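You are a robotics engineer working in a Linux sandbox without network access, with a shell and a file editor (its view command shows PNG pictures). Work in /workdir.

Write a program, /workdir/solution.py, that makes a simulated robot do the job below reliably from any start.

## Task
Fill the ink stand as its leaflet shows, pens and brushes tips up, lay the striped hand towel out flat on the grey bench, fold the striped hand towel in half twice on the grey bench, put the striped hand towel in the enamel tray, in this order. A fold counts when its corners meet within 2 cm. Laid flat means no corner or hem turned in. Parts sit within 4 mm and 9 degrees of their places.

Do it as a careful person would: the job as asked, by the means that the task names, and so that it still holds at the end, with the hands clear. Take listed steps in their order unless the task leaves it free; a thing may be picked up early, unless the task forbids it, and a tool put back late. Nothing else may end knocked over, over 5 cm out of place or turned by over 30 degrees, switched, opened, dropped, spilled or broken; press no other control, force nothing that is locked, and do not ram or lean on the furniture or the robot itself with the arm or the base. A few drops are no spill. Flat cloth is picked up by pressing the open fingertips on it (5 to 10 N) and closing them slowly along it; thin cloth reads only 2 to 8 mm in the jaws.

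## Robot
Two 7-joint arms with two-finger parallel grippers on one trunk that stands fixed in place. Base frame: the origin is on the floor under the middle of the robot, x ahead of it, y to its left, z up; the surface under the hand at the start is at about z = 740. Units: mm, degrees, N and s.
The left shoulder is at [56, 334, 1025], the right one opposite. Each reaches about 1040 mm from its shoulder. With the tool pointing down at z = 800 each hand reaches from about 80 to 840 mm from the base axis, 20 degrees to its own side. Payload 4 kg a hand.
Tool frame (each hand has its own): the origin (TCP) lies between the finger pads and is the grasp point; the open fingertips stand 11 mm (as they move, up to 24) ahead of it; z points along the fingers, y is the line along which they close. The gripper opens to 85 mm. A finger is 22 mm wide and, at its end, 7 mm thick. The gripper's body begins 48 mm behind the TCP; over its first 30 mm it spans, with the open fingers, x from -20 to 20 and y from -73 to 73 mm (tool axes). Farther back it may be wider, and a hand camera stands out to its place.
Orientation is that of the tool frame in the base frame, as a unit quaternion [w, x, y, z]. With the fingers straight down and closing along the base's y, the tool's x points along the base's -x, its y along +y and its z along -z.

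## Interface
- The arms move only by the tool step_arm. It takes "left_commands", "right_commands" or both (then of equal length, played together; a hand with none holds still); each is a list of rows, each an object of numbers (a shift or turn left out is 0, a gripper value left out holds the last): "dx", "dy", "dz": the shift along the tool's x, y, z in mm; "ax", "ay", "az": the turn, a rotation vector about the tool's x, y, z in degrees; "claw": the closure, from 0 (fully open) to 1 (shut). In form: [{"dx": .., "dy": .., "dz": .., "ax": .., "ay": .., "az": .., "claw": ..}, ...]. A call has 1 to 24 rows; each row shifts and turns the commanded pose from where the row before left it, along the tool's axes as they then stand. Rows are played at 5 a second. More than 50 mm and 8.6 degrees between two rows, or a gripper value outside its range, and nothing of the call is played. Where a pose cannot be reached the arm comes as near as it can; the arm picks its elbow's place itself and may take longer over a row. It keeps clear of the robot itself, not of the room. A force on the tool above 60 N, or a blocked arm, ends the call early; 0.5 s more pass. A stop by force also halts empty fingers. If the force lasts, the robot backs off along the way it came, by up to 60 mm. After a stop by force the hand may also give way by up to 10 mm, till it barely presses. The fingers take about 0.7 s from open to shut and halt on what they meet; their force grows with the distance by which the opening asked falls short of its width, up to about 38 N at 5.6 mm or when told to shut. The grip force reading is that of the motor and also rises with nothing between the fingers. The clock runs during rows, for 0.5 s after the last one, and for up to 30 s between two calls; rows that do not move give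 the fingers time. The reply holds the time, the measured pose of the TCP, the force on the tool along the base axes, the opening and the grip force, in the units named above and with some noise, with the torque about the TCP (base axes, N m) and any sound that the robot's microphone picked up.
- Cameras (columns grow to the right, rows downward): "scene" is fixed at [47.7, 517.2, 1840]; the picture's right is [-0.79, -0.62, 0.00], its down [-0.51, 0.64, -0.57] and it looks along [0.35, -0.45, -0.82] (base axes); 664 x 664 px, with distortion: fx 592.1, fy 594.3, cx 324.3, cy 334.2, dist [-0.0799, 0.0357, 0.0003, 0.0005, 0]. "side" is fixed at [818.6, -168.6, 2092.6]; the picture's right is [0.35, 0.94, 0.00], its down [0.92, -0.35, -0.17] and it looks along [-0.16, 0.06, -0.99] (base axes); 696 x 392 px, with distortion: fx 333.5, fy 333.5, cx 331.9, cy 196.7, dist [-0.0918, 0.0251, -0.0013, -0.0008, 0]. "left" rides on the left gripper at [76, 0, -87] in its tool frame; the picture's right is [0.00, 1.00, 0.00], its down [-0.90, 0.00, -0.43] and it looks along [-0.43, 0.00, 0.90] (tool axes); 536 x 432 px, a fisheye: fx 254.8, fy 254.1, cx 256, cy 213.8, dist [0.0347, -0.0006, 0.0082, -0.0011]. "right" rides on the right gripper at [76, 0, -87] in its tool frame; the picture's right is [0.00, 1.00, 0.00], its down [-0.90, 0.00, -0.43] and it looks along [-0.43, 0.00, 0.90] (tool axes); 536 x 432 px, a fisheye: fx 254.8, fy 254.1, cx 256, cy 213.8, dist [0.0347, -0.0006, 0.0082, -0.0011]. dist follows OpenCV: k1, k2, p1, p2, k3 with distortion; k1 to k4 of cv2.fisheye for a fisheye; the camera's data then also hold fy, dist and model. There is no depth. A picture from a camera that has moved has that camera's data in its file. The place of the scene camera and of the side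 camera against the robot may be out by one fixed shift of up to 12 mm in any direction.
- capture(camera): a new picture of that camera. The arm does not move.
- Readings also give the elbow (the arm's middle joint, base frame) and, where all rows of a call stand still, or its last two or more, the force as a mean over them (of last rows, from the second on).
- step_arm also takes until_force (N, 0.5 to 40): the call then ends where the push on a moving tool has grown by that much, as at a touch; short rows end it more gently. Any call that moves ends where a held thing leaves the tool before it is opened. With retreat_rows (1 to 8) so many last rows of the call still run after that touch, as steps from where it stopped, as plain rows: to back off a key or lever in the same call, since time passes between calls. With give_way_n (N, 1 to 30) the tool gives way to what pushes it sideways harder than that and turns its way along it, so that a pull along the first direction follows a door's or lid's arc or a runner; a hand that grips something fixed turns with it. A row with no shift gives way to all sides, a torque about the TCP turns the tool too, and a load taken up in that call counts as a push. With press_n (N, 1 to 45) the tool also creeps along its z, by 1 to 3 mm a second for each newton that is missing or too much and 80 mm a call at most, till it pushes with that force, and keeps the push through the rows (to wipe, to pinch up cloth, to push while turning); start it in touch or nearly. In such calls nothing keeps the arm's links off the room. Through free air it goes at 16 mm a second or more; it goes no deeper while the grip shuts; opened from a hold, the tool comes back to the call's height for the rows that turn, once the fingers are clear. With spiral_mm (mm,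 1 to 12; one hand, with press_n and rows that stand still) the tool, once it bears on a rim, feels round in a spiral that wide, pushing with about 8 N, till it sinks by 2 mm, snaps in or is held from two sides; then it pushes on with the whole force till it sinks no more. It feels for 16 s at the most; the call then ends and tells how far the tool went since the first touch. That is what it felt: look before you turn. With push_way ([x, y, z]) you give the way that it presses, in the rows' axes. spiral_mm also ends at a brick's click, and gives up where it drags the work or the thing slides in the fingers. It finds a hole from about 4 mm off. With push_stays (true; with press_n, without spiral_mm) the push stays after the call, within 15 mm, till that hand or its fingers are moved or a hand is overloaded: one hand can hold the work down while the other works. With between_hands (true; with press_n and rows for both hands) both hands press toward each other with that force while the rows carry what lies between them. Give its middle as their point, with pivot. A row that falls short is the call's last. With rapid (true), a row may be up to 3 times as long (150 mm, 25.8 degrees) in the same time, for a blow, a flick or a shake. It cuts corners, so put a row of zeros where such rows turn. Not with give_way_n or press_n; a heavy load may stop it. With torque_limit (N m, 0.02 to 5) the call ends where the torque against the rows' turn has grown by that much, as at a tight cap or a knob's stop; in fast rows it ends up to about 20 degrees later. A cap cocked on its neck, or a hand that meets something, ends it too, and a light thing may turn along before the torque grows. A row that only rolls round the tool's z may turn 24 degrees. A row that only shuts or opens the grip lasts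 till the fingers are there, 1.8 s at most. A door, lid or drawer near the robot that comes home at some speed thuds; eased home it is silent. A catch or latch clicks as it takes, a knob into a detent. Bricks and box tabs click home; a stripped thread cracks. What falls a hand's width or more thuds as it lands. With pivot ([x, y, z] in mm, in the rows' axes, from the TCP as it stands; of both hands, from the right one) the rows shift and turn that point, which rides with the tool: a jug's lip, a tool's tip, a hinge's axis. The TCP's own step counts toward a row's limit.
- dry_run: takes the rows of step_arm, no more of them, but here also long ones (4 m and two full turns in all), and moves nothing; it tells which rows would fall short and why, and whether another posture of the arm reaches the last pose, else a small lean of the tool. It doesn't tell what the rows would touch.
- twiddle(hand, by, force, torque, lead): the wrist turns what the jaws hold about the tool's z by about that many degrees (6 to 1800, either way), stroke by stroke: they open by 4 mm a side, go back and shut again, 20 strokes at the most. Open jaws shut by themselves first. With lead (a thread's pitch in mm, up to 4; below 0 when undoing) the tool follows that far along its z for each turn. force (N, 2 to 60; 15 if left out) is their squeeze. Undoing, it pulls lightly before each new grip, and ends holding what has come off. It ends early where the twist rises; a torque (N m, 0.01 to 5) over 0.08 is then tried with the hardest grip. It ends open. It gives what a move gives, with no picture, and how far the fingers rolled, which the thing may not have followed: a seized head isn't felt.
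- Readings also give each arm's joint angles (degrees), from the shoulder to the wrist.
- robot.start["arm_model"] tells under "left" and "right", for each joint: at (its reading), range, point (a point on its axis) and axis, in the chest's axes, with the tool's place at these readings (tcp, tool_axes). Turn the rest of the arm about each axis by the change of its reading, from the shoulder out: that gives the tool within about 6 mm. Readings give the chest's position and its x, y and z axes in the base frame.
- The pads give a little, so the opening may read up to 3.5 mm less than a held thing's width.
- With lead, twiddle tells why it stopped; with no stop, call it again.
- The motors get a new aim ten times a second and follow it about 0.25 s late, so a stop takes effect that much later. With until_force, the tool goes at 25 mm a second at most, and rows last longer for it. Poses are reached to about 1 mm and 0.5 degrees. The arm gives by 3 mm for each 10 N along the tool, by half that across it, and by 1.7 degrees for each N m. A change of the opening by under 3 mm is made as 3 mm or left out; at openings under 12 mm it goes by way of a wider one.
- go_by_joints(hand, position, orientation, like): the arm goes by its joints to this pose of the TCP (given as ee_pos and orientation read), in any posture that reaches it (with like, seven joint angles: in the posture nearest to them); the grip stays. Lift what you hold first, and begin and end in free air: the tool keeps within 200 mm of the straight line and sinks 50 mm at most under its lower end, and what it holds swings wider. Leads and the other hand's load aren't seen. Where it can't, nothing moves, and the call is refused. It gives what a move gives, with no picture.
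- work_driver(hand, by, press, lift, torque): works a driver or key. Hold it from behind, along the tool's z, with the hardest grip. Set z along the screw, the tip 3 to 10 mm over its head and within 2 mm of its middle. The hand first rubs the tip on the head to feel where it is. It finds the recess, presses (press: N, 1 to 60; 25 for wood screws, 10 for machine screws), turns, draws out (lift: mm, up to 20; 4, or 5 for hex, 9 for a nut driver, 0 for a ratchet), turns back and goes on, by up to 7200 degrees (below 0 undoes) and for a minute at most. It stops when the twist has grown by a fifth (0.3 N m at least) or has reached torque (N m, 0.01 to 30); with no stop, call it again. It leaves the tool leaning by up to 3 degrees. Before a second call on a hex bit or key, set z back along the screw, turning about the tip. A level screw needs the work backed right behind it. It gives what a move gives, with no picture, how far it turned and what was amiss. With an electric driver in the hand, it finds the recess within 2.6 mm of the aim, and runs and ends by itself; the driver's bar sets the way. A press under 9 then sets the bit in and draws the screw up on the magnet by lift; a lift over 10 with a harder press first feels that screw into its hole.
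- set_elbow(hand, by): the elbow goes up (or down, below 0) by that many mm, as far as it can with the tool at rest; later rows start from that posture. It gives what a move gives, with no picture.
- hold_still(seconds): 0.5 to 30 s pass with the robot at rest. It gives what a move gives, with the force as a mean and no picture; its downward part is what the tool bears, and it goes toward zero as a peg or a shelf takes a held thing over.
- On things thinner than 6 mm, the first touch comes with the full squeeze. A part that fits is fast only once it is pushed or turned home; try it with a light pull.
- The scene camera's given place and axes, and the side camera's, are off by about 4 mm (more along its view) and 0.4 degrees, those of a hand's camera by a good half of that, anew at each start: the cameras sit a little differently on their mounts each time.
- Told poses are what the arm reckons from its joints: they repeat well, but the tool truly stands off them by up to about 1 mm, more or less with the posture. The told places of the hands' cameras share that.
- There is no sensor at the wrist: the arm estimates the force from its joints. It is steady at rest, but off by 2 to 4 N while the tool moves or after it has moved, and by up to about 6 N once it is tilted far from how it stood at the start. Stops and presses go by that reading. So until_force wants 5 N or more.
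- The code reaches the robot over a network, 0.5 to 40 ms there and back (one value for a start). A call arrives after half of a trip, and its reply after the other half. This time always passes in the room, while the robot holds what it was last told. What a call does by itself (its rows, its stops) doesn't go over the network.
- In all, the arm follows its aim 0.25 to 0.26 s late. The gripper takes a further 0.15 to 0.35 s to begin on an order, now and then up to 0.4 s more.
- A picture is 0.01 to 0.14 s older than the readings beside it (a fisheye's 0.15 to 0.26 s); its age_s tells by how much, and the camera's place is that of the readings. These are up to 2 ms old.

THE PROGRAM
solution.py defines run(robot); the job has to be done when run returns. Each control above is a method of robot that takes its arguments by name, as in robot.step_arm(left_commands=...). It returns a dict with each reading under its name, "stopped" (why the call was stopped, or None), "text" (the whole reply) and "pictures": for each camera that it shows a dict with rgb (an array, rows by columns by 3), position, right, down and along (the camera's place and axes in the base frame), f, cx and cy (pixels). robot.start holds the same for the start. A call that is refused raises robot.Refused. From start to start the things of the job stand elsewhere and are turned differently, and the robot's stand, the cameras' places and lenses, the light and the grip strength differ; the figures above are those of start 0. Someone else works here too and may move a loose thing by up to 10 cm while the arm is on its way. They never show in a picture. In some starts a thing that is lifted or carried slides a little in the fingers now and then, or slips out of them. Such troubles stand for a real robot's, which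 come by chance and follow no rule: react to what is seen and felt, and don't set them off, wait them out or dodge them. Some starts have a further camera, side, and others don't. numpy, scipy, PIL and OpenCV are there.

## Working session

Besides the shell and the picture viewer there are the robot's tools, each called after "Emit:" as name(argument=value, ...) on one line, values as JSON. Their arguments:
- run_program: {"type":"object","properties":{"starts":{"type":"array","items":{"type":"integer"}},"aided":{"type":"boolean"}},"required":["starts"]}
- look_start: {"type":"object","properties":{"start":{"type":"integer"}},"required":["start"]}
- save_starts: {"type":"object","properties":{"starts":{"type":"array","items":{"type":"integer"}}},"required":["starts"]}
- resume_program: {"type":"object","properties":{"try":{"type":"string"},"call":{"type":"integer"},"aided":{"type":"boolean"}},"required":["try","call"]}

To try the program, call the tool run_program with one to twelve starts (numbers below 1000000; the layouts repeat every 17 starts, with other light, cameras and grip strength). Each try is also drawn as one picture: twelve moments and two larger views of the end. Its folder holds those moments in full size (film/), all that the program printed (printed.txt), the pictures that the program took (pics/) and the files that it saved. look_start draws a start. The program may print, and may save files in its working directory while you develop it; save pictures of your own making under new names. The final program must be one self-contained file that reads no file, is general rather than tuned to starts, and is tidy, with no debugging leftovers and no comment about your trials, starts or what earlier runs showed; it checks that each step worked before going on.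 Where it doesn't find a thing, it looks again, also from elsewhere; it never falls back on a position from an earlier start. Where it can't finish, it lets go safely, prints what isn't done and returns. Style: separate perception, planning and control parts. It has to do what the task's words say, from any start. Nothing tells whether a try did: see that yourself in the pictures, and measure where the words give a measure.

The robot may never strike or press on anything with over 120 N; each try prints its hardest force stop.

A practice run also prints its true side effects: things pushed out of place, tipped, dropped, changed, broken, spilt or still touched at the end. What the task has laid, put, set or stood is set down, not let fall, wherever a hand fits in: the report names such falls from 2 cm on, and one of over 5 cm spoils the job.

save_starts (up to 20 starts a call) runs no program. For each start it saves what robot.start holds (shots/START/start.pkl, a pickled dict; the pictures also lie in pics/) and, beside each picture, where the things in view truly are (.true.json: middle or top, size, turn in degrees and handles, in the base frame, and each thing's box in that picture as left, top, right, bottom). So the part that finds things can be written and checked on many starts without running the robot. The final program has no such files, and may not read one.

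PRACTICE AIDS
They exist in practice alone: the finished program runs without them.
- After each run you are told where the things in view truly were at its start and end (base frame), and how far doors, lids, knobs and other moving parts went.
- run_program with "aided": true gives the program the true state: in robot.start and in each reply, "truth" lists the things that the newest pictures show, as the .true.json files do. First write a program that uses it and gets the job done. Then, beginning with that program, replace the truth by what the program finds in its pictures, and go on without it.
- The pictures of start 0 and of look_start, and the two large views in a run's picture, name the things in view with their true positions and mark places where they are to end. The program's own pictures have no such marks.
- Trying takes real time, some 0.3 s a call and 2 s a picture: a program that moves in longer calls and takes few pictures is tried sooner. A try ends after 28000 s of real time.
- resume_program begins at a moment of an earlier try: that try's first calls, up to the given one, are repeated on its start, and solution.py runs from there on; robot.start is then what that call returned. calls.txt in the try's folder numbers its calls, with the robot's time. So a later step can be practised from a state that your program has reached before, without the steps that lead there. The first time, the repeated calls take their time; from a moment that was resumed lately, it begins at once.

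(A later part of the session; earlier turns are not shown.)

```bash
        above = max(8.0, floor + 1.5 + lowest - frame.place(UP * (along - 11.0 * slanted))[2])
        grips.append(Grip(hand, part, Pose(np.array([-above, 0.0, along]), axes), part.shape.width + (16.0 if part.shape is PEN else 22.0)))
    return grips


def best_grip(grips, frame, relief, least=-1.0):
    """Of the grips in reach, the one with the most room for the hand and the least roll of the wrist."""
    scored = []
    for grip in grips:
        tool = grip.tool_for(frame)
        if reachable(grip.hand, tool):
            rooms = [relief.clearance(tool, hand_points(grip.opening + more)) for more in (0.0, 14.0)]
            if rooms[0] > least:
                scored.append((min(rooms[0], 5.0) + 0.3 * min(rooms[1], 5.0) - 0.03 * wrist_roll(grip.hand, tool), grip))
    return max(scored, key=lambda entry: entry[0])[1] if scored else None


def resting_place(grip, relief, near, floor_lying, lying, avoid=()):
    """Where the held part can be set down so that the right hand can take it on from there."""
    part, hand = grip.part, grip.hand

    def cost(places, rooms):
        return 0.25 * np.linalg.norm(places - near[:2], axis=1) - np.minimum(rooms, 90.0)

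    for place in relief.free_places(45.0, cost, 400):
        if any(distance(place, spot) < 60.0 for spot in avoid) or not 330.0 < distance(place, shoulder("right")) < 640.0:
            continue
        if lying:
            frames = [lying_frame(place - way(angle) * part.shape.height / 2, floor_lying, angle) for angle in (-90, -60, -120, -30, -150, 0, 180)]
        else:
            frames = [level_frame(place, BENCH_Z, angle) for angle in range(0, 360, 30)]
            frames.sort(key=lambda frame: wrist_roll(hand, grip.tool_for(frame)))
        for frame in frames:
            tool = grip.tool_for(frame)
            if not reachable(hand, tool, 115.0):
                continue
            points = np.vstack([hand_points(grip.opening), grip.load])
            own_low = tool.place(points)[:, 2].min() - BENCH_Z
            if relief.clearance(tool, points) < min(own_low, 10.0) - 0.5:
                continue
            if not lying or best_grip(lying_grips("right", part, frame, BENCH_Z, True), frame, relief) is not None:
                return frame
    return None


def seating_frame(grip, scene, relief, opening):
    """The part's frame in its seat, turned so that the hand has room. A pen's flats go square to the stand."""
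    part = grip.part
    base = facing_and_lean(grip.hand, grip.tool_for(level_frame((0.0, 0.0), 0.0, 0.0)).axes)[0]
    if part.shape is PEN:
        facings = (-60.0, -120.0, -90.0, -75.0, -105.0) if opening > 12.1 else (-90.0, -75.0, -105.0, -60.0)
    else:
        facings = (0.0, 90.0, -90.0)
    frames = [scene.seat_of(part, facing - base) for facing in facings]
    body = hand_points(grip.opening)
    body = body[body[:, 2] < -30.0]
    frames = [frame for frame in frames if reachable(grip.hand, grip.tool_for(frame), 135.0)]
    return max(frames, key=lambda frame: min(8.0, relief.clearance(grip.tool_for(frame), body)), default=None)


def towel_in_the_way(scene):
    """Whether the towel lies on the stand or against a part that is still to be seated."""
    if scene.towel is None:
        return False
    plan, reach = scene.plan, np.zeros_like(scene.towel)
    if scene.stand is None:
        return True
    reach |= plan.inside(footprint(scene.stand, STAND_SIZE + 8.0))
    for part, spots in scene.spots.items():
        if part.shape is not PEN and part not in scene.seated:
            if not spots:
                return True
            reach |= plan.near(spots[0], 40.0)
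    return plan.area(reach & scene.towel) > 60.0


def towel_handles(scene):
    """Points well inside the heap, away from the stand and the parts, to lift it by."""
    plan, cloth = scene.plan, scene.towel.copy()
    if scene.stand is not None:
        cloth &= ~plan.inside(footprint(scene.stand, STAND_SIZE + 50.0))
    for spots in scene.spots.values():
        if spots:
            cloth &= ~plan.near(spots[0], 45.0)
    depth, handles = ndimage.distance_transform_edt(cloth), []
    while depth.max() > 0 and len(handles) < 4:
        handles.append(plan.xy.reshape(-1, 2)[depth.argmax()])
        depth[plan.near(handles[-1], 45.0)] = 0
    return handles


def towel_siding(scene):
    """A bare place for the heap while the stand is filled, and the way in which it has the most room."""
    relief = Relief(scene, towel=False)
    taken = relief.room == 0
    if scene.stand is not None:
        lane = level_frame(scene.stand.place([25.0, -150.0, 0.0]), BENCH_Z, scene.stand.yaw)
        taken |= relief.plan.inside(footprint(lane, (90.0, 110.0)))
    room = ndimage.distance_transform_edt(~taken) * relief.CELL
    places = relief.plan.xy
    span = np.linalg.norm(places - shoulder("right")[:2], axis=-1)
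    score = np.where((span > 290.0) & (span < 640.0), np.minimum(room, 130.0) - 0.04 * span, -1000.0)
    place = places.reshape(-1, 2)[score.argmax()]
    angle = max(range(0, 180, 15), key=lambda angle: relief.plan.values(room, place + np.outer([-60.0, 60.0], way(angle))).min())
    return place, way(angle)


EOF
cat > src/e1_work.py <<'EOF'
class Unfinished(Exception):
    """A step of the job could not be done."""


class Worker:
    """Looking and moving about over the bench, for all steps of the job."""

    PARKED = {"left": Pose(np.array([380.0, 490.0, 1080.0]), tool_axes(-20.0)),
              "right": Pose(np.array([420.0, -390.0, 1080.0]), tool_axes(15.0))}

    def __init__(self, robot):
        self.hands = Hands(robot)
        self.mount_error = {hand: np.zeros(6) for hand in HANDS}
        self.bench_tone = {hand: None for hand in HANDS}
        self.scene = None

    def look(self, hand):
        """A picture is a little older than its readings, so the arm first comes to rest."""
        hands = self.hands
        hands.rest()
        view = View(hands.picture(hand), hands.pose(hand), hands.opening(hand), self.mount_error[hand], self.bench_tone[hand])
        if self.bench_tone[hand] is None:
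            self.bench_tone[hand] = view.bench_tone
        return view

    def route(self, hand, goal, relief, load=None, margin=22.0):
        """Waypoints to a goal: up as far as the things on the way ask for, across, and down."""
        hands, start = self.hands, self.hands.aim[hand]
        points = hand_points(85.0) if load is None else np.vstack([hand_points(40.0), load])
        across = [start.at_height(BENCH_Z)] + hands.line(hand, start.at_height(BENCH_Z), goal.at_height(BENCH_Z), hands.rows_needed(hand, start, goal, 8.0))
        level = BENCH_Z + margin - min(relief.clearance(pose, points) for pose in across) if relief else 1060.0
        waypoints = [start.at_height(level)] if start.point[2] < level else []
        return waypoints + ([goal.at_height(level)] if goal.point[2] < level else []) + [goal]

    def make_way_for(self, hand, relief):
        other = "left" if hand == "right" else "right"
        if np.linalg.norm(self.hands.aim[other].point - self.PARKED[other].point) > 20.0:
            self.hands.move(other, *self.route(other, self.PARKED[other], relief))

    def travel(self, hand, goal, relief, load=None, opening=None):
        """Move one hand with the other out of its way; tell whether it arrived."""
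        self.make_way_for(hand, relief)
        stopped = self.hands.move(hand, *self.route(hand, goal, relief, load), opening=opening)
        return stopped is None and np.linalg.norm(self.hands.pose(hand).point - goal.point) < 8.0

    def look_down(self, hand, point, height, relief, **options):
        pose = viewpoint(hand, relief, point, height, **options)
        if pose is None:
            return None
        load = options.get("load")
        self.travel(hand, pose, relief, load, opening=85.0 if load is None else None)
        return self.look(hand)

    def survey(self, aside=0.0):
        """Look over the whole bench from three places; `aside` shifts them for another try."""
        hands = self.hands
        relief = Relief(self.scene) if self.scene else None
        left, right, middle = (camera_above(hand, (x + 0.4 * aside, y + aside), 440.0, 0.0, 15.0)
                               for hand, x, y in (("left", 480.0, 280.0), ("right", 480.0, -350.0), ("right", 490.0, -70.0)))
        hands.move("right", *self.route("right", right, relief), opening=85.0)
        hands.move("left", *self.route("left", left, relief), opening=85.0)
        views = [self.look("left"), self.look("right")]
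        hands.follow({"left": [self.PARKED["left"]], "right": [middle]})
        views.append(self.look("right"))
        self.scene = read_scene(views, self.scene.seated if self.scene else set())
        return self.scene

    def pinch(self, tools, opening, inward=None):
        """Press the open fingertips on the cloth and close them slowly; tell whether every hand has hold of it.

        `inward` gives for each hand a level shift, made while the jaws close.
        """
        hands, rows = self.hands, int(opening / 6.0) + 1
        hands.follow({hand: [tool] for hand, tool in tools.items()}, until_force=10.0)
        hands.stay(tools, 3, press_n=7.0)
        shares = np.arange(1, rows + 1) / rows
        paths = {hand: [hands.aim[hand].shifted(at(inward[hand], 0.0) * share if inward else 0.0) for share in shares] for hand in tools}
        hands.play(paths, opening * (1.0 - shares), press_n=7.0)
        if max(hands.opening(hand) for hand in tools) > 4.5:
            hands.stay(tools, 4, opening=0.0, press_n=3.0)
        hands.follow({hand: [hands.aim[hand].shifted(UP * 12.0)] for hand in tools})
        hands.forget_press(tools)
        return all(0.5 < hands.opening(hand) < 18.0 for hand in tools)


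EOF
cat > src/e2_stand.py <<'EOF'
class StandFiller:
    """The first step: every part into its seat, in the leaflet's order."""

    def __init__(self, worker):
        self.worker, self.hands = worker, worker.hands
        self.calibrated = False

    @property
    def scene(self):
        return self.worker.scene

    def run(self):
        for attempt in range(4):
            if self.scene.stand is None and attempt:
                self.worker.survey(aside=40.0 * (-1) ** attempt)
            elif towel_in_the_way(self.scene):
                self.move_towel_aside()
        if self.scene.stand is None:
            raise Unfinished("the ink stand was not found")
        self.calibrate()
        for _ in range(3):
            for part in PARTS:
                if part not in self.scene.seated:
                    self.seat(part)
            if self.check():
                return
        raise Unfinished("not in the ink stand: " + ", ".join(part.name for part in PARTS if part not in self.scene.seated))

    def move_towel_aside(self):
        worker, hands, scene = self.worker, self.hands, self.scene
        relief, (place, along) = Relief(scene), towel_siding(scene)
        for handle in towel_handles(scene):
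            facings = [heading(at(handle, 0.0) - shoulder("right")) + turned for turned in (0.0, 45.0, -45.0, 90.0, -90.0)]
            tools = [Pose(at(handle, BENCH_Z + 28.0), tool_axes(facing)) for facing in facings]
            solid = Relief(scene, towel=False)
            tool = max(tools, key=lambda tool: min(4.0, solid.clearance(tool, hand_points(45.0))))
            if not (reachable("right", tool) and worker.travel("right", tool.at_height(BENCH_Z + 115.0), relief, opening=40.0)):
                continue
            hands.move("right", tool.at_height(BENCH_Z + 45.0), until_force=8.0)
            if hands.pose("right").point[2] < BENCH_Z + 56.0 and worker.pinch({"right": tool}, 40.0):
                high = BENCH_Z + 430.0
                over = Pose(at(place - along * 15.0, high), tool_axes(heading(at(place, 0.0) - shoulder("right"))))
                if hands.move("right", tool.at_height(high), over, step=25.0) is None:
                    hands.move("right", over.at_height(BENCH_Z + 200.0), Pose(at(place + along * 35.0, BENCH_Z + 55.0), over.axes), step=25.0)
                break
            hands.move("right", tool.at_height(BENCH_Z + 115.0), opening=40.0)
        hands.stay(["right"], 2, opening=55.0)
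        worker.survey()

    def find_stand_in(self, view):
        """Fit the stand in one view, from where it was or else from where its colour shows."""
        rough = find_stand(Plan.around([view], self.scene.stand.point, 260.0, STAND_TOP, 2.0))
        fits = [fit_stand([view], start) for start in (self.scene.stand, rough) if start is not None]
        stand, _, agreeing = max(fits, key=lambda fit: fit[2])
        return stand if agreeing > 0.22 else None

    def look_at_stand(self, load=None):
        """Update the stand's frame from a close look; return that view, or None."""
        for higher in (0.0, 90.0, 40.0):
            stand = self.scene.stand
            view = self.worker.look_down("right", stand.point, 215.0 + higher, Relief(self.scene), facing=stand.yaw, load=load)
            found = self.find_stand_in(view) if view else None
            if found is not None:
                self.scene.stand = found
                if distance(found.point, stand.point) < 30.0:
                    return view
        return None

    def calibrate(self):
        """Find how the right camera sits on its mount, from views of the empty stand."""
        worker = self.worker
        for _ in range(3):
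            first = self.look_at_stand()
            stand, relief = self.scene.stand, Relief(self.scene)
            views = [first] + [worker.look_down("right", stand.place(shift), height, relief, facing=stand.yaw + turned)
                               for shift, height, turned in (((-10, 0, 0), 215.0, 90.0), ((-20, 0, 0), 300.0, 0.0), ((-15, -20, 0), 230.0, -75.0))]
            stand, error, agreeing = fit_stand([view for view in views if view is not None], stand, calibrate=True)
            note("calibrate", stand, error, agreeing)
            if agreeing > 0.3:
                self.scene.stand, worker.mount_error["right"] = stand, error
                return

    def examine(self, part, spot):
        """The frame of a part near `spot`, from two close looks; None if it does not show there."""
        worker, relief = self.worker, Relief(self.scene)
        for _ in range(3):
            hand = "right" if distance(spot, shoulder("right")) < 690.0 else "left"
            options = {"facing": 90.0, "tilts": (25.0, 10.0, 0.0)} if part.shape is PEN and hand == "right" else {}
            first = worker.look_down(hand, spot, 225.0, relief, **options)
            if first is None:
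                return None
            spots = loose_spots(part, [first], self.scene, spot - 140.0, spot + 140.0)
            seen = min(spots[:2], key=lambda other: distance(other, spot), default=spot)
            if distance(seen, spot) > 35.0:
                spot = seen
                continue
            beside = Pose(first.tool.point + first.tool.axes[:, 0] * 60.0, first.tool.axes)
            if not (reachable(hand, beside) and relief.clearance(beside, hand_points(85.0)) > 15.0):
                beside = first.tool.shifted(-first.tool.axes[:, 0] * 45.0 + UP * 25.0)
            self.hands.move(hand, beside)
            frame = fit_part(part, [first, worker.look(hand)], seen)
            note("examine", part, frame)
            if frame is not None:
                self.scene.spots[part] = [frame.place(UP * min(part.shape.height / 2, PEN_SHAFT / 2))[:2]]
                return frame
            if not spots:
                return None
        return None

    def locate(self, part):
        """Look for a part where it was; then survey again, from elsewhere, and under the towel."""
        for attempt in range(4):
            if attempt == 2 and self.scene.towel is not None:
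                self.move_towel_aside()
            elif attempt:
                stand = self.scene.stand
                self.worker.survey(aside=(0.0, 45.0, -45.0)[attempt - 1])
                self.scene.stand = self.scene.stand or stand
            for spot in list(self.scene.spots.get(part, []))[:3]:
                frame = self.examine(part, spot)
                if frame is not None:
                    return frame
        return None

    def seat(self, part):
        """Take a part to its seat. One that lies badly, or is out of the right hand's reach, is first set down anew."""
        for _ in range(9):
            frame = self.locate(part)
            if frame is None:
                return
            scene, middle = self.scene, frame.place(UP * part.shape.height / 2)
            if tilt_of(frame) < 8.0 and np.linalg.norm(frame.point - scene.seat_of(part).point) < 7.0:
                scene.seated.add(part)
                return
            relief, floor = Relief(scene, without=part), scene.floor_under(middle)
            if tilt_of(frame) < 45.0 and part.shape is not PEN:
                floors = {scene.floor_under(middle + at(way(angle) * 19.0, 0.0)) for angle in range(0, 360, 45)}
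                level = len(floors) == 1 and tilt_of(frame) < 5.0
                if level and abs(frame.point[2] - floor) < 9.0:
                    frame = frame.at_height(floor)
                choices = [(standing_grips("right", part), "seat" if level else "stand"), (standing_grips("left", part), "stand")]
            else:
                frame = on_its_side(frame)
                choices = [(lying_grips("right", part, frame, floor, True), "seat" if part.shape is PEN else "stand")]
                if part.shape is not PEN:
                    choices.append((lying_grips("left", part, frame, floor, True), "stand"))
                choices += [(lying_grips(hand, part, frame, floor, False), "lay") for hand in ("right", "left")]
            plans = [(best_grip(grips, frame, relief, least), then) for least in (-1.0, -25.0) for grips, then in choices]
            grip, then = next((plan for plan in plans if plan[0] is not None), (None, None))
            note("plan", part, grip and grip.hand, then)
            if grip is None or not self.pick(grip, frame, relief):
                continue
            if then == "seat" and self.insert(grip):
                scene.seated.add(part)
                return
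            if self.holds(grip):
                self.set_down(grip, lying=then == "lay" or part.shape is PEN)
            else:
                scene.spots[part] = [self.hands.pose(grip.hand).point[:2]]

    def holds(self, grip):
        width = grip.part.shape.width
        return width - 3.5 < self.hands.opening(grip.hand) < width + 3.5

    def pick(self, grip, frame, relief):
        hands, hand, tool = self.hands, grip.hand, grip.tool_for(frame)
        above = tool.shifted(UP * (25.0 if grip.part.shape is PEN else 42.0))
        if not self.worker.travel(hand, above, relief, opening=grip.opening):
            return False
        hands.move(hand, tool, until_force=9.0)
        if hands.pose(hand).point[2] < tool.point[2] + 6.0:
            grip.tool = Pose(frame.local(hands.aim[hand].point), grip.tool.axes)
            hands.stay([hand], 3, opening=0.0)
            if self.holds(grip):
                hands.move(hand, tool.shifted(UP * 14.0), step=14.0)
                if self.holds(grip):
                    return True
        hands.stay([hand], 2, opening=grip.opening)
        hands.move(hand, above.shifted(UP * 20.0))
        return False

    def let_go(self, grip):
        """Open a little and leave the part without brushing it."""
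        hands, hand = self.hands, grip.hand
        hands.stay([hand], 3, opening=grip.part.shape.width + 13.0)
        tool = hands.aim[hand]
        upright = tilt_of(grip.part_in(tool)) < 45.0
        back = -tool.axes[:, 2] * 48.0 if upright else UP * 45.0
        hands.move(hand, tool.shifted(back), step=16.0)

    def set_down(self, grip, lying):
        """Put the held part on a bare place of the bench."""
        hands, hand, part = self.hands, grip.hand, grip.part
        relief, tried = Relief(self.scene, without=part), []
        for _ in range(3):
            frame = resting_place(grip, relief, hands.aim[hand].point, BENCH_Z + part.shape.width / 2, lying, tried)
            if frame is None:
                break
            tool = grip.tool_for(frame)
            tried.append(frame.place(UP * min(part.shape.height, PEN_SHAFT) / 2)[:2])
            self.worker.travel(hand, tool.shifted(UP * 22.0), relief, grip.load)
            if not self.holds(grip):
                self.scene.spots[part] = [hands.pose(hand).point[:2]]
                return
            self.scene.spots[part] = [tried[-1]]
            hands.move(hand, tool.shifted(-UP * 12.0), until_force=6.0)
            if hands.pose(hand).point[2] < tool.point[2] + 14.0:
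                self.let_go(grip)
                return
        hands.move(hand, hands.aim[hand].at_height(BENCH_Z + 20.0), until_force=6.0)
        self.let_go(grip)

    def insert(self, grip):
        """Lower the held part into its seat, feeling for it if it lands on the rim; tell whether it is in."""
        hands, hand, part = self.hands, grip.hand, grip.part

        def depth():
            return STAND_TOP - grip.part_in(hands.pose(hand)).point[2]

        for spiral in (4.0, 7.0):
            if self.look_at_stand(grip.load) is None or not self.holds(grip):
                return False
            relief = Relief(self.scene, without=part)
            frame = seating_frame(grip, self.scene, relief, hands.opening(hand))
            if frame is None:
                return False
            tool = grip.tool_for(frame)
            over = tool.shifted(UP * (STAND_TOP - SEAT_Z + 12.0))
            if not (self.worker.travel(hand, over, relief, grip.load) and self.holds(grip)):
                return False
            down = [float(value) for value in tool.axes.T @ -UP]
            hands.move(hand, tool.shifted(-UP * 5.0), until_force=6.0)
            note("touch", part, depth())
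            if self.holds(grip) and -10.0 < depth() < 13.0:
                hands.stay([hand], 3, press_n=9.0, spiral_mm=spiral, push_way=down)
                note("spiral", part, depth())
            if not self.holds(grip):
                return False
            if depth() > 13.0:
                self.let_go(grip)
                note("seated", part)
                return True
            hands.move(hand, hands.aim[hand].shifted(UP * 30.0), step=15.0)
            hands.forget_press([hand])
        return False

    def check(self):
        """Look at the filled stand from its front; whatever does not show in its seat is no longer counted in."""
        scene = self.scene
        self.look_at_stand()
        view = self.worker.look_down("right", scene.stand.place([-75.0, 0.0, 0.0]), 330.0, Relief(scene), facing=scene.stand.yaw, tilts=(20.0, 10.0, 0.0))
        for part in list(scene.seated):
            if view is not None and not shows_seated(view, scene, part):
                note("not seated", part)
                scene.seated.discard(part)
                scene.spots[part] = [scene.seat_of(part).point[:2]]
        return len(scene.seated) == len(PARTS)


EOF
python3 - <<'EOF'
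s=open('src/d_hands.py').read()
s=s.replace('''    def line(self, hand''','''    def rest(self, seconds=0.5):
        self.reading = {**self.reading, **self.robot.hold_still(seconds=seconds)}

    def forget_press(self, hands):
        """After a press the commanded pose is not known; in free air it is the measured one."""
        for hand in hands:
            self.aim[hand] = Pose(self.pose(hand).point, self.aim[hand].axes)

    def line(self, hand''')
open('src/d_hands.py','w').write(s)
s=open('src/b2_things.py').read()
s=s.replace("def fit_pot(views, spot):","def fit_pot(views, spot, feet=(BENCH_Z, SEAT_Z, BOARD_TOP, STAND_TOP)):").replace("    feet = (BENCH_Z, SEAT_Z, BOARD_TOP, STAND_TOP) if len(views) > 1 else (BENCH_Z,)\n","")
open('src/b2_things.py','w').write(s)
s=open('src/z_log.py').read()
s=s.replace("""            o = f(**k); s.n += 1; log(""","""            o = f(**k); s.n += 1; s.note(o); s.last = {**s.last, **o}
            if n != 'hold_still': log(""")
s=s.replace("rec['tag'] = getattr(s, 'tag', '')","rec['tag'] = _sys._getframe(3).f_code.co_name + '<' + _sys._getframe(4).f_code.co_name; W = getattr(s, 'worker', None)\n        if W and camera in HANDS: rec['mount'] = W.mount_error[camera]; rec['bench'] = W.bench_tone[camera]")
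s=s.replace("import os as _os,","import sys as _sys, os as _os,")
s=s.replace("                log('  #%d t","                el = o[h + '_elbow']; s.wall = s.T['grey bench']['top'][1] - 590 if 'grey bench' in s.T else -9999\n                if el[2] < 1000 or el[1] < s.wall + 130: ex.append('ELBOW %s' % el)\n                log('  #%d t")
s+='''
def note(what, *a):
    T = SPY.T; out = []; part = None
    for x in a:
        if isinstance(x, Part): part = x; out.append(x.colour)
        elif isinstance(x, Pose):
            t = T.get(part.name if part else 'ink stand')
            c = x.place(UP * part.shape.height / 2) if part else x.point - UP * 13
            out.append('%s yaw %.1f tilt %.0f' % (c, x.yaw, tilt_of(x)))
            if t: out.append('ERR %s %.1f' % (c - t['centre'], wrap(x.yaw - t['yaw'], 90)))
        elif isinstance(x, np.ndarray): out.append(np.array2string(x, precision=2))
        elif isinstance(x, float): out.append('%.2f' % x)
        else: out.append(x)
    if what == 'examine': out.append('c%.2f' % getattr(fit_part, 'miss', 0))
    if part and what in ('touch', 'spiral', 'seated', 'not seated') and part.name in T and 'ink stand' in T:
        t, st = T[part.name], T['ink stand']; F = level_frame(st['centre'], SEAT_Z + part.shape.height / 2, st['yaw'] + 90)
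        out.append('TRUE off %s yaw %d tilt %d stand %s %s' % (F.local(t['centre']) - at(part.seat, 0), t['yaw'] - st['yaw'], t['tilt'], st['centre'][:2], st['yaw']))
    log('*', what, *out)
'''
open('src/z_log.py','w').write(s)
EOF
cat > src/y2.py <<'EOF'
def run(robot):
    global SPY
    SPY=robot=Spy(robot); W=robot.worker=Worker(robot)
    W.survey()
    try: StandFiller(W).run(); log('* DONE')
    except Unfinished as e: log('* UNFINISHED',e)
    W.survey()
EOF
cat > mk.sh <<'EOF'
#!/bin/bash
cd /workdir; o="src/a_head.py $(ls src/[bc][0-9]*.py) src/d_hands.py $(ls src/e[0-9]*.py)"; for f in "$@"; do o="$o src/$f.py"; done; cat $o > solution.py; python3 -m py_compile solution.py
EOF
./mk.sh z_log y2
cat > t3.py <<'EOF'
from tl import *
import time
ims=[]
for s in S13:
    V=views(13,s,lambda r:r['tag']=='survey'); T=V[0].rec['T']; t0=time.time(); sc=read_scene(V,set()); t1=time.time(); R=Relief(sc); t2=time.time()
    pl,al=towel_siding(sc); hs=towel_handles(sc); b=T['grey bench']['top']
    print(s,'front err %.0f wall err %.0f'%(sc.front-b[0]+380,R.wall-b[1]+590),towel_in_the_way(sc),pl,'%.2f %.2f'%(t1-t0,t2-t1),[len(v) for v in sc.spots.values()])
    im=cv2.applyColorMap(np.uint8(np.clip((R.heights-740)*2.5,0,255)),cv2.COLORMAP_TURBO)[...,::-1].copy(); im[~sc.resample(sc.bench,R.plan)]//=2
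    cv2.line(im,np.int32(R.plan.cells(pl-al*60)),np.int32(R.plan.cells(pl+al*60)),(255,255,255),2); cv2.circle(im,np.int32(R.plan.cells(hs[0])),3,(0,0,0),-1); ims.append(im[20:230,30:400])
show(ims,cols=4,flip=True)
EOF
python3 t3.py
```

```text
0 front err 0 wall err -12 False [ 384. -120.] 1.10 0.03 [2, 1, 1, 1, 1, 1, 1, 1]
1 front err -6 wall err -8 True [ 380. -260.] 1.05 0.03 [3, 1, 1, 3, 1, 1, 1, 1]
2 front err -10 wall err -14 True [ 344. -184.] 1.03 0.03 [4, 1, 1, 1, 1, 1, 1, 1]
3 front err -6 wall err -10 True [ 372. -192.] 1.00 0.03 [1, 1, 1, 1, 1, 1, 1, 1]
4 front err -4 wall err -10 False [ 380. -176.] 1.01 0.03 [1, 1, 1, 3, 1, 1, 1, 1]
7 front err -2 wall err -2 True [ 344. -276.] 1.04 0.03 [1, 1, 1, 2, 1, 1, 1, 1]
8 front err -6 wall err -10 True [ 428. -192.] 1.03 0.03 [1, 1, 1, 1, 1, 1, 1, 1]
10 front err -10 wall err -14 True [ 324. -192.] 0.96 0.03 [4, 1, 1, 1, 1, 1, 1, 1]
12 front err -14 wall err -20 True [ 372. -220.] 0.93 0.03 [2, 1, 1, 1, 1, 1, 1, 1]
13 front err -8 wall err -4 True [ 328. -224.] 1.01 0.03 [3, 1, 1, 1, 1, 1, 1, 1]
14 front err -10 wall err -10 False [ 324. -180.] 0.98 0.03 [4, 1, 1, 1, 1, 1, 1, 1]
16 front err -2 wall err -2 True [ 332. -168.] 1.02 0.03 [1, 1, 1, 1, 1, 1, 1, 1]
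```

View /workdir/v/a.png

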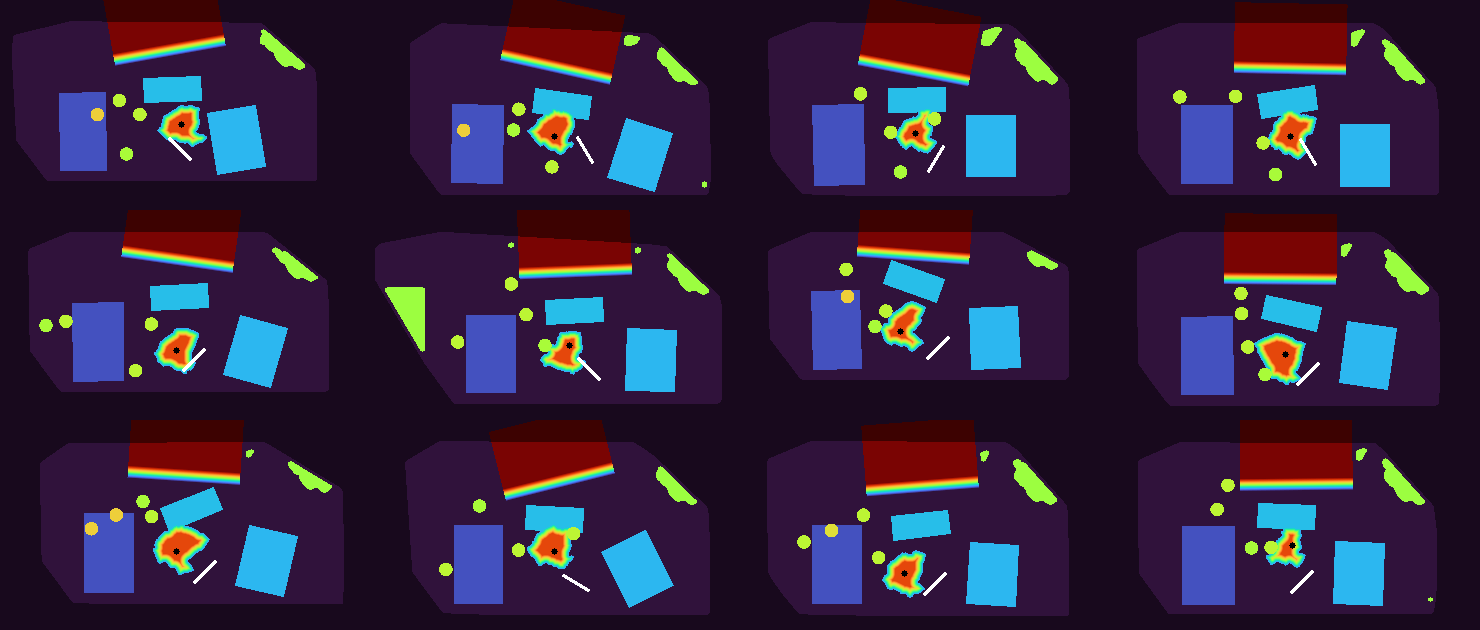

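```bash
cd /workdir && cat mk.sh && wc -l src/*.py && cat src/a_head.py src/b1_view.py
```

```text
#!/bin/bash
cd /workdir; o="src/a_head.py $(ls src/[bc][0-9]*.py) src/d_hands.py $(ls src/e[0-9]*.py)"; for f in "$@"; do o="$o src/$f.py"; done; cat $o > solution.py; python3 -m py_compile solution.py
   98 src/a_head.py
  202 src/b1_view.py
  379 src/b2_things.py
   88 src/b3_scene.py
  261 src/c1_plan.py
   20 src/cam.py
   96 src/d_hands.py
   85 src/e1_work.py
  259 src/e2_stand.py
   15 src/kin.py
   29 src/y1.py
    7 src/y2.py
   54 src/z_log.py
 1593 total
"""Fill the ink stand, then flatten the towel, fold it twice and put it in the tray.

The file has four parts: geometry, perception (pictures to poses), planning (poses to
hand poses) and control (the arms, and the steps of the job with their checks).
Units are mm, degrees and N, in the robot's base frame.
"""
from dataclasses import dataclass, field

import cv2
import numpy as np
from scipy import ndimage
from scipy.optimize import least_squares, minimize
from scipy.spatial.transform import Rotation

# --------------------------------------------------------------------------------------
# Geometry
# --------------------------------------------------------------------------------------

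BENCH_Z = 740.0
HANDS = ("left", "right")
SIDE = {"left": 1.0, "right": -1.0}
CAMERA_MOUNT = np.array([76.0, 0.0, -87.0])
FINGER_REACH = 24.0
UP = np.array([0.0, 0.0, 1.0])


def unit(vector):
    vector = np.asarray(vector, float)
    return vector / (np.linalg.norm(vector) + 1e-12)


def heading(vector):
    return float(np.degrees(np.arctan2(vector[1], vector[0])))


def way(angle):
    """The level unit vector with this heading."""
    return np.array([np.cos(np.radians(angle)), np.sin(np.radians(angle))])


def wrap(angle, period=360.0, middle=0.0):
    return (angle - middle + period / 2) % period - period / 2 + middle


def turn(vector):
    """The matrix of a rotation vector given in degrees."""
    return Rotation.from_rotvec(vector, degrees=True).as_matrix()


def turn_z(angle):
    return turn([0.0, 0.0, angle])


def at(xy, z):
    return np.array([xy[0], xy[1], z], float)


def distance(a, b):
    """Level distance between two points."""
    return float(np.hypot(a[0] - b[0], a[1] - b[1]))


def tool_axes(facing, lean=(0.0, 0.0)):
    """Tool axes with the camera at heading `facing` and the wrist leaning towards `lean`."""
    return turn([-lean[1], lean[0], 0.0]) @ turn_z(facing) @ np.diag([1.0, -1.0, -1.0])


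def facing_and_lean(hand, axes):
    """The inverse of tool_axes, with the facing inside the range of that hand's wrist."""
    back = -axes[:, 2]
    lean = unit(back[:2]) * np.degrees(np.arccos(np.clip(back[2], -1.0, 1.0)))
    facing = heading(turn([lean[1], -lean[0], 0.0]) @ axes[:, 0])
    return np.array([wrap(facing, middle=-45.0 * SIDE[hand]), *lean])


@dataclass
class Pose:
    """A frame: of a tool, or of a thing."""
    point: np.ndarray
    axes: np.ndarray

    def place(self, local):
        return np.asarray(local, float) @ self.axes.T + self.point

    def local(self, points):
        return (np.asarray(points, float) - self.point) @ self.axes

    def shifted(self, shift):
        return Pose(self.point + np.asarray(shift, float), self.axes)

    def at_height(self, z):
        return Pose(at(self.point, z), self.axes)

    @property
    def yaw(self):
        return heading(self.axes[:, 0])


# --------------------------------------------------------------------------------------
# Perception: pictures
# --------------------------------------------------------------------------------------

def box_points(low, high, steps=2):
    axes = [np.linspace(a, b, steps) for a, b in zip(low, high)]
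    return np.stack(np.meshgrid(*axes), -1).reshape(-1, 3)


def gripper_parts(opening):
    """Convex pieces that cover the gripper, in its tool frame."""
    half, tip = opening / 2, FINGER_REACH + 2.0 - 13.0 * (opening / 85.0) ** 3
    parts = [box_points((-30, -32, -80), (30, 32, -60), 5), box_points((-20, -20, -60), (20, 20, -48), 5)]
    for sign in (1, -1):
        pad = box_points((-13, half - 2, tip - 42), (13, half + 11, tip), 3)
        knuckle = box_points((-15, half, tip - 56), (15, half + 30, tip - 36), 3)
        root = box_points((-20, 8, -72), (20, 48 + half * 0.6, -56), 3)
        parts += [piece * [1, sign, 1] for piece in (pad, np.vstack([knuckle, root]))]
    return parts


def disc(radius):
    size = 2 * int(round(radius)) + 1
    return cv2.getStructuringElement(cv2.MORPH_ELLIPSE, (size, size))


def grown(mask, radius):
    return cv2.dilate(mask.astype(np.uint8), disc(radius)) > 0


def shrunk(mask, radius):
    return cv2.erode(mask.astype(np.uint8), disc(radius)) > 0


def closed(mask, radius):
    return shrunk(grown(mask, radius), radius)


def opened(mask, radius):
    return grown(shrunk(mask, radius), radius)


def blobs(mask, least=1):
    """The connected pieces of a mask with at least so many pixels, largest first."""
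    count, labels, stats, _ = cv2.connectedComponentsWithStats(mask.astype(np.uint8))
    areas = stats[:, cv2.CC_STAT_AREA]
    return [labels == i for i in sorted(range(1, count), key=lambda i: -areas[i]) if areas[i] >= least]


def hull_of(mask):
    filled = np.zeros(mask.shape, np.uint8)
    if mask.any():
        cv2.fillConvexPoly(filled, cv2.convexHull(cv2.findNonZero(mask.astype(np.uint8))), 1)
    return filled > 0


class View:
    """A hand camera's picture, with its colours taken relative to the bench.

    `tones` holds for each pixel the log brightness, log red/green and log blue/green, all
    zero on the bench, so they do not depend on the light or on the camera's colour cast.
    """

    def __init__(self, picture, tool, opening, mount_error=None, bench_tone=None):
        self.tool = tool
        self.focal = np.array([picture["f"], picture["fy"]], float)
        self.centre = np.array([picture["cx"], picture["cy"]], float)
        self.dist = np.array(picture["dist"], float)
        axes = np.array([picture["right"], picture["down"], picture["along"]], float).T
        self.told = Pose(np.array(picture["position"], float), axes)
        self.camera = self.corrected(np.zeros(6) if mount_error is None else mount_error)
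        self.rgb = np.asarray(picture["rgb"])
        self.valid = self._unobstructed(opening)
        self.tones, self.bench_tone = self._relative_tones(bench_tone)

    def corrected(self, mount_error):
        """The camera's frame, given the shift and turn of its mount (camera axes)."""
        return Pose(self.told.place(mount_error[:3]), self.told.axes @ turn(mount_error[3:]))

    def project(self, points, camera=None):
        local = (camera or self.camera).local(points)
        radius = np.hypot(local[..., 0], local[..., 1]) + 1e-9
        angle = np.arctan2(radius, local[..., 2])
        bent = angle * np.polyval([*self.dist[::-1], 1.0], angle * angle)
        return local[..., :2] * (bent / radius)[..., None] * self.focal + self.centre

    def rays(self, pixels):
        plane = (np.asarray(pixels, float) - self.centre) / self.focal
        bent = np.linalg.norm(plane, axis=-1) + 1e-9
        angle = bent.copy()
        for _ in range(4):
            angle = bent / np.polyval([*self.dist[::-1], 1.0], angle * angle)
        local = np.concatenate([plane * (np.sin(angle) / bent)[..., None], np.cos(angle)[..., None]], -1)
        return local @ self.camera.axes.T

    def on_level(self, pixels, z):
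        """Where the rays of these pixels meet the level z."""
        rays = self.rays(pixels)
        return self.camera.point + rays * ((z - self.camera.point[2]) / np.minimum(rays[..., 2], -1e-3))[..., None]

    @staticmethod
    def sample(image, pixels):
        pixels = np.asarray(pixels, np.float32)
        grid = pixels if pixels.ndim == 3 else pixels.reshape(1, -1, 2)
        values = cv2.remap(image, grid[..., 0], grid[..., 1], cv2.INTER_LINEAR)
        return values.reshape(pixels.shape[:-1] + image.shape[2:])

    def sees(self, pixels):
        return self.sample(self.valid.astype(np.uint8) * 255, pixels) > 250

    def _unobstructed(self, opening):
        rows, columns = np.indices(self.rgb.shape[:2])
        inside = np.hypot((columns - self.centre[0]) / self.focal[0], (rows - self.centre[1]) / self.focal[1]) < 1.1
        mask = inside.astype(np.uint8)
        for part in gripper_parts(opening):
            cv2.fillConvexPoly(mask, cv2.convexHull(np.int32(self.project(self.tool.place(part)))), 0)
        return shrunk(mask, 3)

    def _relative_tones(self, bench_tone):
        logs = np.log(cv2.GaussianBlur(self.rgb.astype(np.float32), (0, 0), 0.7) + 6.0)
        tones = np.stack([logs.mean(-1), logs[..., 0] - logs[..., 1], logs[..., 2] - logs[..., 1]], -1)
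        pixels = np.stack(np.meshgrid(np.arange(0, logs.shape[1], 5), np.arange(0, logs.shape[0], 5)), -1).reshape(-1, 2)
        ground = self.on_level(pixels, BENCH_Z)
        pixels = pixels[self.valid[pixels[:, 1], pixels[:, 0]] & (ground[:, 0] > 230) & (ground[:, 0] < 900)
                        & (np.abs(ground[:, 1] + 100) < 600)]
        samples = cv2.blur(tones, (5, 5))[pixels[:, 1], pixels[:, 0]]
        if bench_tone is None:
            seeds = samples[::max(1, len(samples) // 200)]
            votes = (np.abs(samples[None] - seeds[:, None]) < [0.15, 0.03, 0.03]).all(-1).sum(1)
            bench_tone = seeds[votes.argmax()]
        bench = (np.abs(samples - bench_tone) < [0.45, 0.05, 0.05]).all(-1)
        if bench.sum() < 150:
            return (tones - bench_tone).astype(np.float32), bench_tone

        def terms(u, v):
            u, v = (u - self.centre[0]) / self.focal[0], (v - self.centre[1]) / self.focal[1]
            return np.stack([np.ones_like(u), u, v, u * u, u * v, v * v], -1)

        design, bright = terms(pixels[:, 0], pixels[:, 1]), samples[:, 0]
        shading = np.array([np.median(bright[bench]), 0, 0, 0, 0, 0])
        for width in (0.25, 0.12, 0.08):
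            use = bench & (np.abs(bright - design @ shading) < width)
            shading = np.linalg.solve(design[use].T @ design[use] + np.diag([1e-6] + [2.0] * 5), design[use].T @ bright[use])
        bench_tone = np.median(samples[use], 0)
        rows, columns = np.indices(logs.shape[:2])
        tones[..., 0] -= terms(columns, rows) @ shading
        tones[..., 1:] -= bench_tone[1:]
        return tones.astype(np.float32), bench_tone


class Plan:
    """Views redrawn as seen from above at one level; each cell comes from the nearest camera."""

    def __init__(self, views, low, high, z, cell):
        self.low, self.cell, self.z = np.array(low, float), cell, z
        rows, columns = np.indices(np.ceil((np.array(high) - self.low) / cell).astype(int))
        self.xy = np.stack([rows, columns], -1) * cell + self.low
        points = np.concatenate([self.xy, np.full(rows.shape + (1,), z)], -1)
        self.tones = np.zeros(rows.shape + (3,), np.float32)
        self.slant = np.full(rows.shape, np.inf)
        for view in views:
            pixels = view.project(points)
            slant = np.linalg.norm(self.xy - view.camera.point[:2], axis=-1) / (view.camera.point[2] - z)
            better = view.sees(pixels) & (slant < self.slant)
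            self.tones[better] = view.sample(view.tones, pixels)[better]
            self.slant[better] = slant[better]
        self.seen = np.isfinite(self.slant)

    @classmethod
    def around(cls, views, middle, reach, z, cell):
        middle = np.asarray(middle, float)[:2]
        return cls(views, middle - reach, middle + reach, z, cell)

    def cells(self, xy):
        """Points as (column, row), the order that OpenCV uses."""
        return ((np.asarray(xy, float)[..., :2] - self.low) / self.cell)[..., ::-1]

    def points(self, cells):
        return np.asarray(cells, float)[..., ::-1] * self.cell + self.low

    def values(self, image, xy):
        return View.sample(image.astype(np.float32), self.cells(xy))

    def area(self, mask):
        return float(mask.sum()) * self.cell ** 2

    def inside(self, outline):
        mask = np.zeros(self.seen.shape, np.uint8)
        cv2.fillPoly(mask, [np.int32(np.round(self.cells(outline)))], 1)
        return mask > 0

    def near(self, point, radius):
        return np.linalg.norm(self.xy - np.asarray(point, float)[:2], axis=-1) < radius

    def rectangle(self, mask):
        """Middle, heading of the long side, length and width of the least rectangle around a mask."""
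        middle, (first, second), angle = cv2.minAreaRect(self.xy[mask].astype(np.float32))
        if first < second:
            first, second, angle = second, first, angle + 90.0
        return np.array(middle), wrap(angle, 180.0), first + self.cell, second + self.cell
```

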